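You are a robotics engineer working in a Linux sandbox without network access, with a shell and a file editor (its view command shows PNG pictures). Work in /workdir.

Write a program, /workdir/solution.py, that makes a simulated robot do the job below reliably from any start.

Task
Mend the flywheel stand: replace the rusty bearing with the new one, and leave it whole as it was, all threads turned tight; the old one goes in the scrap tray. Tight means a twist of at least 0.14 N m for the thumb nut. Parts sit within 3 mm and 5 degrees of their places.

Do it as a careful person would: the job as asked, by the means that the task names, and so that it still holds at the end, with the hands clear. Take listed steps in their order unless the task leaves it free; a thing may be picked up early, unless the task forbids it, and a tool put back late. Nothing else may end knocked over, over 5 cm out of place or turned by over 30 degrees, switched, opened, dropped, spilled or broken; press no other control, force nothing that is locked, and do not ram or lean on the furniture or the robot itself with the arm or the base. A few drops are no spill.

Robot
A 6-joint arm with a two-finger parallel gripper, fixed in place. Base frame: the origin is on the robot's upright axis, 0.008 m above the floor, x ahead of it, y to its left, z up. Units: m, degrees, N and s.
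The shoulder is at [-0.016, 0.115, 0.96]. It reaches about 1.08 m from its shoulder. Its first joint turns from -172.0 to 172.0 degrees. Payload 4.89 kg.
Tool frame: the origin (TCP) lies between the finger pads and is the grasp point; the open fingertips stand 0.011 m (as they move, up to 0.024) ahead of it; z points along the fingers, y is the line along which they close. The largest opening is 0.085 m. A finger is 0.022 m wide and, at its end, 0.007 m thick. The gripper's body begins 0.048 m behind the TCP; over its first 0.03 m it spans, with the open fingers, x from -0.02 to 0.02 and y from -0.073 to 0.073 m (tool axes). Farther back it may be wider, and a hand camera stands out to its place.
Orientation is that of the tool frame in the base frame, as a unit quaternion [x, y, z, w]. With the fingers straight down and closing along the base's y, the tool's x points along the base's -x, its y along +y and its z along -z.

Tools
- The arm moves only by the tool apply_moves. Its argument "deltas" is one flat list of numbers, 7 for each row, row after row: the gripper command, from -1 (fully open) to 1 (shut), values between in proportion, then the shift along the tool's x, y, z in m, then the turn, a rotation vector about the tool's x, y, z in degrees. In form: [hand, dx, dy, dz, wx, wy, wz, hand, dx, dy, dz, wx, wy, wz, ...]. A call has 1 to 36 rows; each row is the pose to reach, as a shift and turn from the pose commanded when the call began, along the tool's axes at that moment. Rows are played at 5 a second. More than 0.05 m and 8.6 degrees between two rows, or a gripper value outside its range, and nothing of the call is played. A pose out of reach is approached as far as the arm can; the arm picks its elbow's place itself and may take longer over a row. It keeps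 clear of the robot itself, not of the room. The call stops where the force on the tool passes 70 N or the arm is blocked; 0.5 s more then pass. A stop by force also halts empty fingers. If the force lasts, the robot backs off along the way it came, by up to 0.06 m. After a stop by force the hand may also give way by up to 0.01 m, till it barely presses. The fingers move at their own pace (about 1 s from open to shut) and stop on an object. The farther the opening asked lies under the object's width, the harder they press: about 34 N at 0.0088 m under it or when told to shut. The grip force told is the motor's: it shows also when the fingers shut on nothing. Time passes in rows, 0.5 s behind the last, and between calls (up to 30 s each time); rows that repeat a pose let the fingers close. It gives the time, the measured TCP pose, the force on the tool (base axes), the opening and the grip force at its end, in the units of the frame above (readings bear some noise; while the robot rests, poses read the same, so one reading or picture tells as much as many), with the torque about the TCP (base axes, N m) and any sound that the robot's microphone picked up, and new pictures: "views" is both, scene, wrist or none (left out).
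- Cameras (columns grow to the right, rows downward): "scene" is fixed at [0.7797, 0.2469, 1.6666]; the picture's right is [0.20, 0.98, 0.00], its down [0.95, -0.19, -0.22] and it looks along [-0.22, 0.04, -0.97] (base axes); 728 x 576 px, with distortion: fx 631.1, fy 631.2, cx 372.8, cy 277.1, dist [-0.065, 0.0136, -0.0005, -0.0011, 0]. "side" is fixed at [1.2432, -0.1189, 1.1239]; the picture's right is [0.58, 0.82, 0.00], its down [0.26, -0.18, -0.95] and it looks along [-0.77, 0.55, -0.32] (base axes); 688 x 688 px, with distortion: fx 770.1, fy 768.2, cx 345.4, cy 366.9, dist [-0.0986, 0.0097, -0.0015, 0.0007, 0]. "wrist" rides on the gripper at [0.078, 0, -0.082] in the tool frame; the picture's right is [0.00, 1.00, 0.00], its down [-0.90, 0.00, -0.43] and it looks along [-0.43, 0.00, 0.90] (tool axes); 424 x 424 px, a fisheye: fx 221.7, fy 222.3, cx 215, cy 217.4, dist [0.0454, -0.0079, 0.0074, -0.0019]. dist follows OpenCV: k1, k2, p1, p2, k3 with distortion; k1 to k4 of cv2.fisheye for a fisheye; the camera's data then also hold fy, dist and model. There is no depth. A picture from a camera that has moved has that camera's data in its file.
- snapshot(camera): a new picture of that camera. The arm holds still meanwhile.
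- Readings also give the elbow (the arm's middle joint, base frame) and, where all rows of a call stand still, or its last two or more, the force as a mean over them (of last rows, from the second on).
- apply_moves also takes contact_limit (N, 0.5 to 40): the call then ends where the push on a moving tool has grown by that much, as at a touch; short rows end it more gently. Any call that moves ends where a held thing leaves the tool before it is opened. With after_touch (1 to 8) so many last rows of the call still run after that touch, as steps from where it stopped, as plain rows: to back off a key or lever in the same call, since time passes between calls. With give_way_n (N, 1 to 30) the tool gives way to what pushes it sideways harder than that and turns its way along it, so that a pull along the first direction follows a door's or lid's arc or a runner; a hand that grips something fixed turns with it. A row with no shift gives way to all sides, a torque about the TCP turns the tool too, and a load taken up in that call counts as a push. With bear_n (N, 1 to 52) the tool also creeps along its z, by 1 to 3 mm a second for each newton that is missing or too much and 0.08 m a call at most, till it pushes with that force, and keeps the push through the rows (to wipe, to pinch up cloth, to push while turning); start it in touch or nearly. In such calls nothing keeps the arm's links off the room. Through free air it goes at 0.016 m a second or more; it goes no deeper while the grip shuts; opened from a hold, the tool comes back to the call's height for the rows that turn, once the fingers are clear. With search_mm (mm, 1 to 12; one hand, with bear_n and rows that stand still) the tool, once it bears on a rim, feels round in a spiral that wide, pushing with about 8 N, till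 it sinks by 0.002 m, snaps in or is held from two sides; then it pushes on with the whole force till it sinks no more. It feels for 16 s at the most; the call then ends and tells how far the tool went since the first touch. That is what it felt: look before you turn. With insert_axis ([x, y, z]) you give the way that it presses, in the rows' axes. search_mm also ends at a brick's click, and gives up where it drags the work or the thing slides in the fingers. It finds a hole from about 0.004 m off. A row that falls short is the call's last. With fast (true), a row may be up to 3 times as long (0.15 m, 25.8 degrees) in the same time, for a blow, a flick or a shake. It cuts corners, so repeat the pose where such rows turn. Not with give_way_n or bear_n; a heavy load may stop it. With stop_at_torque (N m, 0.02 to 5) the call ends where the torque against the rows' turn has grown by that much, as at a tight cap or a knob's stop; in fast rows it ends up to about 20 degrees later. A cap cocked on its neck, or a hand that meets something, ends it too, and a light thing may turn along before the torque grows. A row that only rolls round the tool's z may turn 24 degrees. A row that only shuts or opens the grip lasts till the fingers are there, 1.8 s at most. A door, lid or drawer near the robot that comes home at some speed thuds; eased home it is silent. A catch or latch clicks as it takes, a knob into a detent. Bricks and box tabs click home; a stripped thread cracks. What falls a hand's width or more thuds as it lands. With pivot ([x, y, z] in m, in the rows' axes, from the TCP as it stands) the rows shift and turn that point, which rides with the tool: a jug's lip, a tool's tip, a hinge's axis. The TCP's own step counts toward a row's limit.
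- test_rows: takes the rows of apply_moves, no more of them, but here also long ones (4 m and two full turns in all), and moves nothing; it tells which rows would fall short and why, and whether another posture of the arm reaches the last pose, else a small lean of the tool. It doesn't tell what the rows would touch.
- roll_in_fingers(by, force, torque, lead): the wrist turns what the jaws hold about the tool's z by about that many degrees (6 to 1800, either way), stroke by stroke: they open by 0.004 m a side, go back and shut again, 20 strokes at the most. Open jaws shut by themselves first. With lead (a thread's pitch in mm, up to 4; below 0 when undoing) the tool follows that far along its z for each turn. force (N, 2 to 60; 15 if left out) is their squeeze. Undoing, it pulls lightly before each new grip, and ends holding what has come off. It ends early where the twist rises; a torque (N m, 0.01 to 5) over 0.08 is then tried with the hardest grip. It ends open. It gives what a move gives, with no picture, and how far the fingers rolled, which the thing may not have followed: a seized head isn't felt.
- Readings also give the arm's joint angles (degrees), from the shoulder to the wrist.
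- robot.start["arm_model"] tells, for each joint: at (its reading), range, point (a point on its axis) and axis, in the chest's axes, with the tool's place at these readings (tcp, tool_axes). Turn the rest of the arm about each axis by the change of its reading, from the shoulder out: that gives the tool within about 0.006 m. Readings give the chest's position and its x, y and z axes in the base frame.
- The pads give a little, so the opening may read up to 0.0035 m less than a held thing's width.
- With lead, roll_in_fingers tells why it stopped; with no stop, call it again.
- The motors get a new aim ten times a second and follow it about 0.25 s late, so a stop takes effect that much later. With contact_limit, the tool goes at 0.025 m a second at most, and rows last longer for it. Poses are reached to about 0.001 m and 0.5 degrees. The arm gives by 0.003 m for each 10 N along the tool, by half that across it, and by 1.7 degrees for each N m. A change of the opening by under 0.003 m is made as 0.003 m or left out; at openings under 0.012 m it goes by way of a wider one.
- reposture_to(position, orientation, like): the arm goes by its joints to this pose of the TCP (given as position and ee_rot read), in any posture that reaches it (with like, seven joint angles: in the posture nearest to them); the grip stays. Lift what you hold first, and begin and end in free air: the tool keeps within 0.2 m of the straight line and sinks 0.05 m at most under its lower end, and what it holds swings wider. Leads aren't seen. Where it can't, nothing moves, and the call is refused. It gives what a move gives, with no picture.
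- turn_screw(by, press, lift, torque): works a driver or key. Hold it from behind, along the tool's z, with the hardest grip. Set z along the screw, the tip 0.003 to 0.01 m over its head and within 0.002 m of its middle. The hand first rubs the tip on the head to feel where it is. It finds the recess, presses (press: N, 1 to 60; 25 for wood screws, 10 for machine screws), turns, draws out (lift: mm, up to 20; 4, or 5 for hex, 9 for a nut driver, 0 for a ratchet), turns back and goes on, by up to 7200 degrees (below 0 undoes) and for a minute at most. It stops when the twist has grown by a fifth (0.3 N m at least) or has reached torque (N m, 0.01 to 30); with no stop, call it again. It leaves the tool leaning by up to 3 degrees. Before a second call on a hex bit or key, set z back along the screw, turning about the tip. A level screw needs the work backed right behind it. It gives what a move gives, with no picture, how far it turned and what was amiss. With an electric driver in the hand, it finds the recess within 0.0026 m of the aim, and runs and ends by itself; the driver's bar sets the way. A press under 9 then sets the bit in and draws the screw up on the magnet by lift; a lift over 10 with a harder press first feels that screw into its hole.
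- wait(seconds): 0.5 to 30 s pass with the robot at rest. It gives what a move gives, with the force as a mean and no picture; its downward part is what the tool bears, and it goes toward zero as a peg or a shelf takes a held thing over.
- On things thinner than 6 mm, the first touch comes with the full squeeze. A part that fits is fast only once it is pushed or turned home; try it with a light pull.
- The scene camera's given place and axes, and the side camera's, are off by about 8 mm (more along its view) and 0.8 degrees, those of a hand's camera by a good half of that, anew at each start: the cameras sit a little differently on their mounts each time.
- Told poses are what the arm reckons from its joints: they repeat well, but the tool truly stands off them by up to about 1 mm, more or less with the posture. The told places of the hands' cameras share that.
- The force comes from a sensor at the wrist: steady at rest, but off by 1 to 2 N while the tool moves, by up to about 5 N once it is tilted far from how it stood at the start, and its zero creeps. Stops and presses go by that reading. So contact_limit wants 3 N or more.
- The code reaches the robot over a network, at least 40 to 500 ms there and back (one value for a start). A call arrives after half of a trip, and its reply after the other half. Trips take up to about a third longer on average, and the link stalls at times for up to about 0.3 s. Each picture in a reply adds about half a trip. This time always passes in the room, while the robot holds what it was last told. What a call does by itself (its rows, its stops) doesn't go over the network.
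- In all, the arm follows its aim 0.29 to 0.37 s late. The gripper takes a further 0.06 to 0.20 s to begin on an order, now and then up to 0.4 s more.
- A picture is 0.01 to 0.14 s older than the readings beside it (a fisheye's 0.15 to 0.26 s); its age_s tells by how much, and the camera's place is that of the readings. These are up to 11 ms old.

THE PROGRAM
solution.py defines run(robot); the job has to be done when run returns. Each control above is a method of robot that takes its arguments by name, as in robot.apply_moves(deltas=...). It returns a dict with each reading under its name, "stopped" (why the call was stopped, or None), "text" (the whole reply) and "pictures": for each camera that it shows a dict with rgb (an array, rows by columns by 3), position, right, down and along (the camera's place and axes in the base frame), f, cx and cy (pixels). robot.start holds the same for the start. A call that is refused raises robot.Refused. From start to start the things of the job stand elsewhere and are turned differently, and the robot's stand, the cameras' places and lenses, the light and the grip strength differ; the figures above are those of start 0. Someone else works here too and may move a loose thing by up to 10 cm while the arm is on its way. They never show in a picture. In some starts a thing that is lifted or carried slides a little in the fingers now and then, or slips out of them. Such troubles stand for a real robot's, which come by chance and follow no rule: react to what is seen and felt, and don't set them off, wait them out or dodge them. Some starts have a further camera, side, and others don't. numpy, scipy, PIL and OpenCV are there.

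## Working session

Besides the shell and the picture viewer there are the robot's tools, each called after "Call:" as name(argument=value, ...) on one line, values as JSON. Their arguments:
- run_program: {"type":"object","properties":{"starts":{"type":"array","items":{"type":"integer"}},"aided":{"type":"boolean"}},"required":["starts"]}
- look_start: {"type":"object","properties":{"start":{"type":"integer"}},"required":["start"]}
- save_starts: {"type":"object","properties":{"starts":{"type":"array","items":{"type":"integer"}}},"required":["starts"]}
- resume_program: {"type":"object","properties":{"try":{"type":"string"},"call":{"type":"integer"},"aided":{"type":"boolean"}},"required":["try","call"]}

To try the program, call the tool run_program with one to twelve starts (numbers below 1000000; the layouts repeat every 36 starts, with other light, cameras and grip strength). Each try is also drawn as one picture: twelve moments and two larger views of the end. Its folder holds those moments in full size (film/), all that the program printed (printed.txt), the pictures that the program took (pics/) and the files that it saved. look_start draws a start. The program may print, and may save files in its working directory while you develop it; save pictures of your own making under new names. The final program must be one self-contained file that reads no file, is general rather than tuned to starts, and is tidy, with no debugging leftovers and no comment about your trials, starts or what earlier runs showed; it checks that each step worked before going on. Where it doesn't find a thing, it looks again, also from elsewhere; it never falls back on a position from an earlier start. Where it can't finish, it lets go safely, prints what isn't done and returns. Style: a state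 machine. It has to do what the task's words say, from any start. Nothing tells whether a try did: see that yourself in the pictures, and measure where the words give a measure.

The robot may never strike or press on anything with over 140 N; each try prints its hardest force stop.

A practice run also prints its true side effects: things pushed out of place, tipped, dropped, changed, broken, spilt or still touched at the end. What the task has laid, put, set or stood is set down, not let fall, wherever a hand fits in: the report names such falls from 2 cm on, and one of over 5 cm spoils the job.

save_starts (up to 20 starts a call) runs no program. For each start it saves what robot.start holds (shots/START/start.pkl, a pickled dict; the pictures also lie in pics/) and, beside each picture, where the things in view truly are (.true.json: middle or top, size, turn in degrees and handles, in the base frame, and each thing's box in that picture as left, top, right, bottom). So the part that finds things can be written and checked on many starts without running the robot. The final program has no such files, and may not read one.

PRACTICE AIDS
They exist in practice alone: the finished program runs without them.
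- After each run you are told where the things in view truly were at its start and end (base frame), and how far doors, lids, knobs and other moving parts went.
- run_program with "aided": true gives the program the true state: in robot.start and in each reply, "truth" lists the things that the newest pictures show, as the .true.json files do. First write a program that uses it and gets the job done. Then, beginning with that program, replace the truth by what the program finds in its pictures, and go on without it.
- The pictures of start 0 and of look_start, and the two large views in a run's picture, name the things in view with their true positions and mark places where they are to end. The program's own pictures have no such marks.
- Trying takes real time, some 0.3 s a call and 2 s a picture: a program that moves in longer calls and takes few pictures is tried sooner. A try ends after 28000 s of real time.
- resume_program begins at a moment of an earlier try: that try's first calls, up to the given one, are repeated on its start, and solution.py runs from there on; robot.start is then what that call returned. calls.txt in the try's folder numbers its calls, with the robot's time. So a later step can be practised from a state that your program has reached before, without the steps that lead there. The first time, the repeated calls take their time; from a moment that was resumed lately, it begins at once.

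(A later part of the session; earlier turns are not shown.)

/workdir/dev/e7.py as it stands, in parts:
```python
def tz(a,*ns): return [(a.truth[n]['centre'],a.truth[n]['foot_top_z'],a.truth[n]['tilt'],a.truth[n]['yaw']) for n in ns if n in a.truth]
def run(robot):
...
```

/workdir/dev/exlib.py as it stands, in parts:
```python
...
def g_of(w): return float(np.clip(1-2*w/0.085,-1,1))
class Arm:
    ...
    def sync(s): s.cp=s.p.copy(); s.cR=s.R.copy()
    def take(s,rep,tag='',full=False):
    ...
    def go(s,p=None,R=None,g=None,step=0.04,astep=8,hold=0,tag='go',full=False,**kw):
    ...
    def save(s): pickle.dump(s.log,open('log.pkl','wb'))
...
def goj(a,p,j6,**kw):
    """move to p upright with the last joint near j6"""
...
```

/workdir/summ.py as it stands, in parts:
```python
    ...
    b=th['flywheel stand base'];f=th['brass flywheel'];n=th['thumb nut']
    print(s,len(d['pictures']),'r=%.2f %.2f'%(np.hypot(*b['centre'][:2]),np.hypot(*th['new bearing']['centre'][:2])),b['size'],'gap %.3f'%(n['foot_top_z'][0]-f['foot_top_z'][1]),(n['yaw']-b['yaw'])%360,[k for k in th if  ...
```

```bash
cd /workdir; python3 - <<'E'
import json,pickle,sys,numpy as np
for s in range(36):
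    d=pickle.load(open(f'shots/{s}/start.pkl','rb'))
    th={}
    for c in ['scene','wrist','side']:
        for t in json.load(open(f'shots/{s}/pics/000_{c}.true.json'))['things']: th.setdefault(t['name'],t)
    m=d['arm_model']; o=np.array(m['point'][0][:2])
    f=lambda n,k='centre': '%.3f@%4.0f'%(np.linalg.norm(np.array(th[n][k][:2])-o),np.degrees(np.arctan2(*(np.array(th[n][k][:2])-o)[::-1])))
    print(s,o,f('flywheel stand base'),f('new bearing'),f('scrap','top'),th['new bearing']['tilt'],'d=%.3f'%np.linalg.norm(np.array(th['new bearing']['centre'][:2])-th['flywheel stand base']['centre'][:2]),d['ee_rot'],d['joint angles'][3:])
E
```

```text
0 [0.06 0.  ] 0.854@  28 0.795@  13 0.741@  39 0 d=0.227 [0.0, 1.0, 0.0, -0.001] [91.5, 98.2, 90.0, 33.5]
1 [0.06 0.  ] 0.900@  78 0.918@  67 0.890@  87 0 d=0.169 [0.0, 1.0, 0.0, 0.0] [105.6, 101.6, 90.0, 71.4]
2 [0.06 0.  ] 0.777@  65 0.835@  55 0.770@  78 0 d=0.150 [0.0, 1.0, 0.0, 0.0] [106.5, 105.9, 90.0, 39.2]
3 [0.06 0.  ] 0.822@  49 0.852@  35 0.832@  61 0 d=0.211 [0.0, 1.0, 0.0, 0.0] [111.9, 101.3, 90.0, 7.5]
4 [0.06 0.  ] 0.854@ -12 0.777@ -19 0.748@   1 0 d=0.126 [0.0, 1.0, 0.0, 0.0] [103.6, 103.9, 90.0, 16.3]
5 [0.06 0.  ] 0.799@  53 0.890@  42 0.785@  64 0 d=0.173 [-0.001, 1.0, 0.0, 0.0] [101.3, 102.6, 90.0, 41.5]
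6 [0.06 0.  ] 0.784@  68 0.822@  54 0.742@  81 0 d=0.200 [0.0, 1.0, 0.0, 0.0] [81.3, 93.3, 90.0, 95.4]
7 [0.06 0.  ] 0.829@  79 0.866@  66 0.821@  89 0 d=0.192 [0.0, 1.0, 0.0, 0.0] [111.8, 107.9, 90.1, 35.1]
8 [0.06 0.  ] 0.880@  84 0.967@  72 0.874@  95 0 d=0.215 [0.0, 1.0, 0.0, 0.0] [103.4, 95.2, 90.0, 71.1]
9 [0.06 0.  ] 0.824@  72 0.895@  63 0.796@  83 0 d=0.154 [0.0, 1.0, -0.001, 0.001] [99.9, 98.2, 90.1, 62.0]
10 [0.06 0.  ] 0.694@  36 0.853@  31 0.719@  47 0 d=0.170 [0.0, 1.0, 0.0, 0.0] [112.2, 104.9, 90.0, 32.9]
11 [0.06 0.  ] 0.807@  47 0.921@  39 0.802@  59 0 d=0.164 [0.0, 1.0, 0.0, 0.0] [94.2, 101.2, 90.0, 56.7]
12 [0.06 0.  ] 0.871@  61 0.774@  59 0.751@  75 0 d=0.104 [0.001, 1.0, -0.001, 0.001] [84.6, 93.8, 90.1, 94.3]
13 [0.06 0.  ] 0.853@  70 0.907@  58 0.822@  82 0 d=0.200 [0.0, 1.0, 0.0, 0.0] [98.0, 102.8, 90.0, 102.0]
14 [0.06 0.  ] 0.820@  80 0.718@  75 0.732@  90 0 d=0.117 [0.0, 1.0, 0.0, 0.0] [107.7, 108.6, 90.0, 46.6]
15 [0.06 0.  ] 0.815@  41 0.851@  31 0.749@  52 0 d=0.157 [-0.001, 1.0, 0.001, 0.0] [96.6, 107.7, 89.9, 0.9]
16 [0.06 0.  ] 0.855@  15 0.725@  19 0.741@  32 0 d=0.143 [0.0, 1.0, 0.0, 0.0] [81.0, 91.8, 90.0, -7.0]
17 [0.06 0.  ] 0.844@  72 0.871@  61 0.832@  82 0 d=0.166 [0.0, 1.0, -0.001, -0.001] [114.8, 101.3, 90.0, 29.0]
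18 [0.06 0.  ] 0.696@  36 0.860@  30 0.708@  51 0 d=0.186 [-0.001, 1.0, 0.0, 0.0] [96.1, 107.0, 90.0, 41.5]
19 [0.06 0.  ] 0.900@  83 0.801@  78 0.806@  90 0 d=0.125 [-0.001, 1.0, 0.001, 0.001] [101.6, 105.3, 90.0, 35.6]
20 [0.06 0.  ] 0.876@  87 0.956@  78 0.832@  95 0 d=0.158 [0.0, 1.0, 0.0, 0.0] [97.7, 103.3, 90.0, 51.6]
21 [0.06 0.  ] 0.702@  41 0.830@  26 0.693@  51 0 d=0.238 [0.0, 1.0, 0.0, 0.0] [85.4, 98.3, 90.0, 34.1]
22 [0.06 0.  ] 0.844@  35 0.775@  20 0.737@  51 0 d=0.216 [0.0, 1.0, 0.0, 0.0] [102.4, 99.6, 90.0, -0.9]
23 [0.06 0.  ] 0.881@  40 1.026@  35 0.847@  51 0 d=0.165 [0.0, 1.0, 0.0, 0.0] [90.8, 93.3, 90.0, 61.8]
24 [0.06 0.  ] 0.861@  76 0.833@  68 0.789@  84 0 d=0.117 [0.0, 1.0, 0.0, 0.0] [84.3, 94.1, 90.0, 41.6]
25 [0.06 0.  ] 0.808@  73 0.848@  62 0.780@  83 0 d=0.168 [-0.002, 1.0, 0.0, 0.001] [79.3, 92.7, 90.1, 87.7]
26 [0.06 0.  ] 0.801@  83 0.803@  73 0.788@  92 0 d=0.137 [0.0, 1.0, 0.001, 0.0] [93.1, 104.5, 90.0, 115.2]
27 [0.06 0.  ] 0.839@  26 0.843@  19 0.771@  35 0 d=0.102 [0.001, 1.0, 0.001, -0.001] [95.5, 95.1, 89.9, 9.2]
28 [0.06 0.  ] 0.887@  81 0.965@  70 0.867@  89 0 d=0.186 [0.0, 1.0, 0.0, 0.0] [90.7, 101.7, 90.0, 55.5]
29 [0.06 0.  ] 0.806@  66 0.822@  55 0.766@  76 0 d=0.155 [0.001, 1.0, 0.0, 0.0] [95.1, 98.7, 90.0, 6.1]
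30 [0.06 0.  ] 0.772@  79 0.747@  70 0.759@  90 0 d=0.119 [0.0, 1.0, 0.0, 0.0] [79.4, 93.6, 90.0, 106.4]
31 [0.06 0.  ] 0.862@  59 0.746@  62 0.747@  70 0 d=0.124 [0.0, 1.0, 0.0, 0.0] [103.4, 94.8, 90.0, 38.4]
32 [0.06 0.  ] 0.846@  65 0.878@  56 0.850@  75 0 d=0.136 [0.0, 1.0, 0.0, 0.0] [86.8, 96.2, 90.0, 99.5]
33 [0.06 0.  ] 0.766@  82 0.848@  76 0.782@  94 0 d=0.118 [0.0, 1.0, 0.0, 0.0] [104.9, 97.1, 90.0, 29.0]
34 [0.06 0.  ] 0.757@  68 0.948@  60 0.747@  80 0 d=0.223 [0.0, 1.0, 0.0, 0.0] [121.1, 106.2, 90.0, 22.4]
35 [0.06 0.  ] 0.849@  42 0.681@  42 0.749@  54 0 d=0.168 [0.002, 1.0, 0.002, -0.001] [104.0, 94.9, 89.8, 37.6]
```

```bash
cd /workdir; cat > dev/cam.py <<'E'
import numpy as np, cv2, json, pickle
def project(pic,P):
    A=np.array([pic['right'],pic['down'],pic['along']]); q=(np.asarray(P)-pic['position'])@A.T
    k=pic['dist']
    if pic['model']=='fisheye':
        r=np.hypot(q[...,0],q[...,1])+1e-12; t=np.arctan2(r,q[...,2]); d=t*(1+k[0]*t**2+k[1]*t**4+k[2]*t**6+k[3]*t**8)/r
        x,y=q[...,0]*d,q[...,1]*d
    else:
        a,b=q[...,0]/q[...,2],q[...,1]/q[...,2]; r=a*a+b*b; g=1+k[0]*r+k[1]*r*r+k[4]*r**3
        x=a*g+2*k[2]*a*b+k[3]*(r+2*a*a); y=b*g+k[2]*(r+2*b*b)+2*k[3]*a*b
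    return np.stack([pic['f']*x+pic['cx'],pic['fy']*y+pic['cy']],-1)
def load(s):
    d=pickle.load(open(f'/workdir/shots/{s}/start.pkl','rb')); th={}
    for c in d['pictures']:
        for t in json.load(open(f'/workdir/shots/{s}/pics/000_{c}.true.json'))['things']: th.setdefault(t['name'],t)
    return d,th
E
python3 - <<'E'
import sys; sys.path.insert(0,'dev')
from cam import *
ims=[]
for s in range(36):
    d,th=load(s); b=th['flywheel stand base']; c=np.array(b['centre'][:2]); z=b['foot_top_z'][0]
    u=c-[0.06,0]; u/=np.linalg.norm(u); v=np.array([u[1],-u[0]])
    X,Y=np.meshgrid(np.arange(-160,160)*0.0025,-np.arange(-110,110)*0.0025)
    P=c+X[...,None]*v+Y[...,None]*u; r=np.linalg.norm(P-[0.06,0],axis=-1)
    uv=project(d['pictures']['scene'],np.dstack([P,np.full(X.shape,z)])).astype(np.float32)
    im=cv2.remap(d['pictures']['scene']['rgb'][...,::-1].copy(),uv[...,0],uv[...,1],1)
    im=((im/255.)**0.75*255).astype(np.uint8)
    im[abs(r-0.915)<0.0015]=(0,255,0); cv2.putText(im,str(s),(5,20),0,0.7,(0,255,255),2); ims.append(im)
cv2.imwrite('v/a.jpg',np.vstack([np.hstack(ims[i:i+6]) for i in range(0,36,6)]))
E
```

```text
(no output)
```

View /workdir/v/a.jpg

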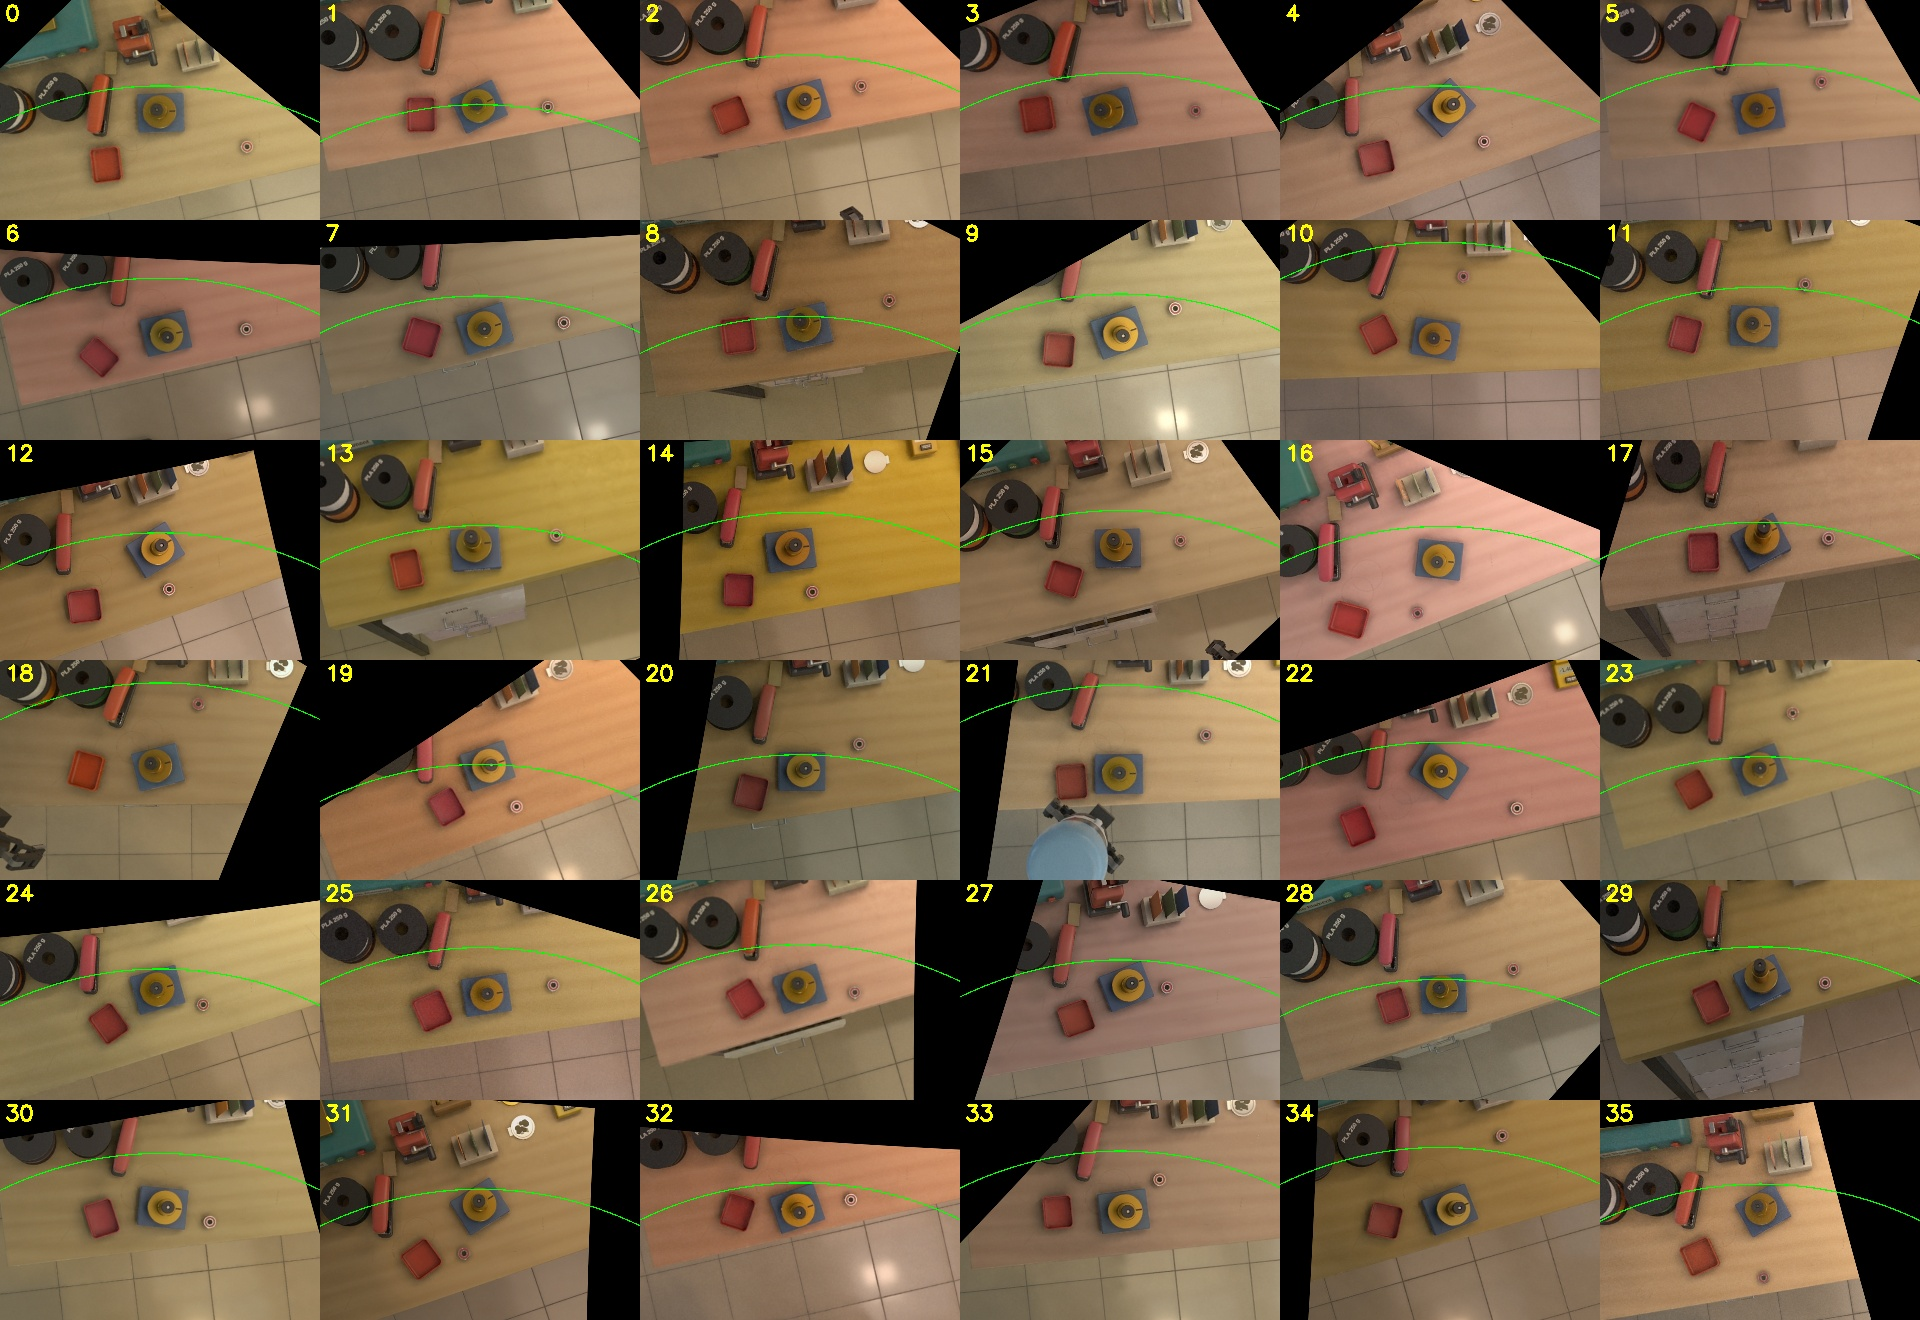

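```bash
cd /workdir; cat > dev/e8.py <<'E'
def run(robot):
    a=Arm.__new__(Arm); a.r=robot; a.g=-1; a.truth={}; a.log=[]
    a.take(robot.start); a.take(robot.wait(seconds=0.5),'wait'); a.sync()
    c=np.array([0.3168,0.7826]); out=[]
    def touch(name,xy,w,z0):
        a.go([*xy,a.cp[2]],g=g_of(w),hold=3); a.go([*xy,z0]); a.go([*xy,z0-0.04],contact_limit=4,step=0.002); z1=a.p[2]
        a.go(a.cp+[0,0,-0.003],hold=2); out.append((name,w,a.rep['gripper_width'],z1,a.p[2],a.rep['mean force'][2])); a.go([*xy,z0])
    a.go([*c,0.9])
    touch('tip',c,0,0.885); touch('bearing',c,0.018,0.845); a.go([*c,0.9]); touch('plate',c,0.05,0.82); a.go([*c,0.9])
    f=[0.5603,0.7414]
    touch('hub',f,0.018,0.84); touch('disc',f,0.05,0.82); a.go([*f,0.9])
    f=[0.4504,0.7205]
    touch('nut',f,0.0,0.83); a.go([*f,0.9])
    f=[0.52,0.80]
    for w in (0,0.018,0.03,0.042,0.05,0.06,0.07,0.085): touch('desk',[0.05,0.82],w,0.80)
    a.go([0.05,0.82,0.9]); a.go([*c,0.9],g=g_of(0.04)); a.go([*c,0.84],contact_limit=5); a.go(g=1,hold=4)
    for k in range(5):
        a.go(a.cp+[0,0,0.003],hold=2); out.append((a.p[2],a.rep['mean force'],a.rep['gripper_width'],a.truth['flywheel stand base']['foot_top_z']))
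    for o in out: print(o)
E
cat dev/exlib.py dev/e8.py > solution.py
```

```text
(no output)
```

Call:
resume_program(try="005_start9", call=45, aided=true)

```text
start 9: the program ran to its end; ended at 397 s after 85 calls; force stops 0; side effects: fw base is still touched; picture: runs/010_start9/film.png
truly, at the start (base frame, m): flywheel stand base middle [0.316, 0.783, 0.807], turned 1.0 degrees; new bearing middle [0.469, 0.796, 0.771], turned -78.0 degrees; brass flywheel middle [0.316, 0.783, 0.817], turned 1.0 degrees; thumb nut middle [0.316, 0.783, 0.843], turned 1.0 degrees; scrap top [0.163, 0.789, 0.77], turned -23.0 degrees; scrap tray middle [0.163, 0.789, 0.776], turned -23.0 degrees
truly, at the end (base frame, m): flywheel stand base middle [0.316, 0.783, 0.821], turned 1.0 degrees; new bearing middle [0.469, 0.796, 0.771], turned -78.0 degrees; brass flywheel middle [0.559, 0.742, 0.783], turned -15.0 degrees; thumb nut middle [0.449, 0.721, 0.774], turned 173.0 degrees; rusty bearing middle [0.316, 0.783, 0.817], turned 1.0 degrees; scrap top [0.163, 0.789, 0.77], turned -23.0 degrees; scrap tray middle [0.163, 0.789, 0.776], turned -23.0 degrees; stapler arm middle [0.252, 0.96, 0.805], turned to -0.0 degrees (shut 0.0, open 9.0); stapler middle [0.252, 0.958, 0.781], turned 60.0 degrees; pencil sharpener crank middle [0.407, 1.007, 0.836], turned to 0.0 degrees (shut 0.0, open 360.0); expired gym card middle [0.486, 0.988, 0.813], turned 80.0 degrees; filament spool middle [0.175, 1.012, 0.786], turned 30.0 degrees; expired bus card middle [0.522, 0.982, 0.813], turned 80.0 degrees; card rack middle [0.52, 0.982, 0.781], turned -10.0 degrees; expired library card middle [0.554, 0.977, 0.813], turned 80.0 degrees; filament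 spool middle [0.042, 1.036, 0.826], turned 10.0 degrees
truly, parts that move: stapler arm turns from 0 (shut) to 9 (open) degrees: -0 at the start, -0 to -0 on the way, -0 at the end; pencil sharpener crank turns from 0 (shut) to 360 (open) degrees: 0 at the start, 0 to 0 on the way, 0 at the end; filament printer switch turns from -11 (shut) to 11 (open) degrees: -11 at the start, -11 to -11 on the way, -11 at the end; calculator zero key slides from 0 (shut) to 2 (open) mm: -0 at the start, -0 to -0 on the way, -0 at the end; calculator point key slides from 0 (shut) to 2 (open) mm: -0 at the start, -0 to -0 on the way, -0 at the end
 0.1 None j6 18.7
go t 381.2 p [0.0497 0.8194 0.9005] yaw 62.6 z [0.0017 0.001 ] F [-0.1, -0.3, -0.3] T [0.04, -0.01, -0.01] w 0.0847 0.0 None j6 18.7
go t 384.2 p [0.3161 0.7819 0.8995] yaw 62.6 z [0.0017 0.001 ] F [-0.6, -0.2, 0.2] T [0.03, -0.09, 0.0] w 0.0405 0.1 None j6 0.0
go t 388.2 p [0.3171 0.7819 0.8398] yaw 62.6 z [0.0017 0.001 ] F [-0.5, 0.2, 0.9] T [-0.02, -0.07, 0.01] w 0.0405 0.0 None j6 -0.1
go t 390.5 p [0.3173 0.7818 0.8398] yaw 62.5 z [0.0017 0.001 ] F [0.7, -0.6, 0.6] T [-0.07, -0.21, 0.01] w 0.0121 37.0 None j6 -0.1
go t 391.8 p [0.3173 0.7818 0.8398] yaw 62.5 z [0.0017 0.001 ] F [-0.5, -0.1, -7.2] T [0.04, -0.09, -0.01] w 0.0121 36.8 None j6 -0.1
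go t 393.1 p [0.3176 0.7821 0.8404] yaw 62.5 z [ 0.001  -0.0017] F [-0.7, 0.2, -14.7] T [-0.02, -0.1, 0.02] w 0.0121 36.6 None j6 -0.1
go t 394.3 p [0.3167 0.7827 0.8435] yaw 62.5 z [0.0017 0.001 ] F [-0.3, -0.4, -15.5] T [0.06, -0.04, 0.0] w 0.0121 36.8 None j6 -0.1
go t 395.6 p [0.3169 0.7822 0.8512] yaw 62.5 z [ 0.001  -0.0017] F [0.0, -0.2, -15.8] T [0.02, 0.0, 0.0] w 0.0121 36.6 None j6 -0.1
go t 396.9 p [0.3174 0.7826 0.8542] yaw 62.5 z [0.0017 0.001 ] F [-0.4, -0.2, -15.9] T [0.04, -0.05, -0.01] w 0.0121 37.5 None j6 -0.1
('tip', 0, 0.0, np.float64(0.8721), np.float64(0.872), 6.06)
('bearing', 0.018, 0.018, np.float64(0.8318), np.float64(0.8318), 6.29)
('plate', 0.05, 0.0499, np.float64(0.8048), np.float64(0.8048), 6.19)
('hub', 0.018, 0.018, np.float64(0.8236), np.float64(0.8236), 5.92)
('disc', 0.05, 0.0499, np.float64(0.7946), np.float64(0.7945), 5.46)
('nut', 0.0, 0.0, np.float64(0.8056), np.float64(0.8056), 5.87)
('desk', 0, 0.0, np.float64(0.7895), np.float64(0.7895), 6.25)
('desk', 0.018, 0.018, np.float64(0.7899), np.float64(0.7899), 6.09)
('desk', 0.03, 0.0299, np.float64(0.7892), np.float64(0.7891), 6.36)
('desk', 0.042, 0.042, np.float64(0.788), np.float64(0.7879), 6.61)
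('desk', 0.05, 0.0499, np.float64(0.7868), np.float64(0.7867), 6.37)
('desk', 0.06, 0.0601, np.float64(0.7845), np.float64(0.7845), 5.98)
('desk', 0.07, 0.0704, np.float64(0.7819), np.float64(0.7818), 5.98)
('desk', 0.085, 0.0851, np.float64(0.7767), np.float64(0.7766), 6.22)
(np.float64(0.8398), [0.15, 0.28, -6.04], 0.0121, [0.766, 0.848])
(np.float64(0.8404), [-0.53, 0.09, -14.29], 0.0121, [0.767, 0.849])
(np.float64(0.8435), [-0.32, -0.36, -15.46], 0.0121, [0.77, 0.852])
(np.float64(0.8512), [-0.31, -0.33, -15.46], 0.0121, [0.777, 0.86])
(np.float64(0.8542), [-0.29, -0.21, -15.73], 0.0121, [0.78, 0.863])
```

```bash
cd /workdir; cat > dev/e9.py <<'E'
def run(robot):
    a=Arm(robot); import builtins
    a.take=lambda rep,tag='',full=False:(setattr(a,'rep',rep),a.log.append((tag,rep)),'position' in rep and (setattr(a,'p',np.array(rep['position'])),setattr(a,'R',Rot.from_quat(rep['ee_rot']).as_matrix())),rep)[-1]
    b=a.truth['flywheel stand base']; c=np.array(b['centre'][:2]); z=b['foot_top_z'][0]; o=np.array([0.06,0])
    r=np.linalg.norm(c-o); az=np.arctan2(*(c-o)[::-1])
    lim=lambda z: np.hypot(np.sqrt(0.8165**2-(z+0.2422-0.96)**2)+0.0997,0.134)-0.004
    rng=np.random.default_rng(int(c[0]*1000))
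    for da in (0,0.2,-0.2):
        rr=min(r+0.03,lim(z+0.2)); goj(a,[*(o+rr*np.array([np.cos(az+da),np.sin(az+da)])),z+0.2],0,views='wrist',hold=1,tag='survey')
    c2=c+rng.normal(0,0.003,2)
    for j in (-120,120,0):
        goj(a,[*c2,z+0.125],j,hold=1); a.take(robot.apply_moves(deltas=[-1,0,0,0,0,0,0],views='wrist'),'calib')
    a.go([*c,z+0.12],g=g_of(0.056),hold=2); a.go([*c,z+0.05],contact_limit=4,step=0.004,tag='disc')
    a.go([*c,z+0.125]); a.go(g=g_of(0.014),hold=2); a.go([*c,z+0.095],contact_limit=4,step=0.002,tag='nut'); a.go([*c,z+0.125])
    a.save()
E
cat dev/exlib.py dev/e9.py > solution.py
```

```text
(no output)
```

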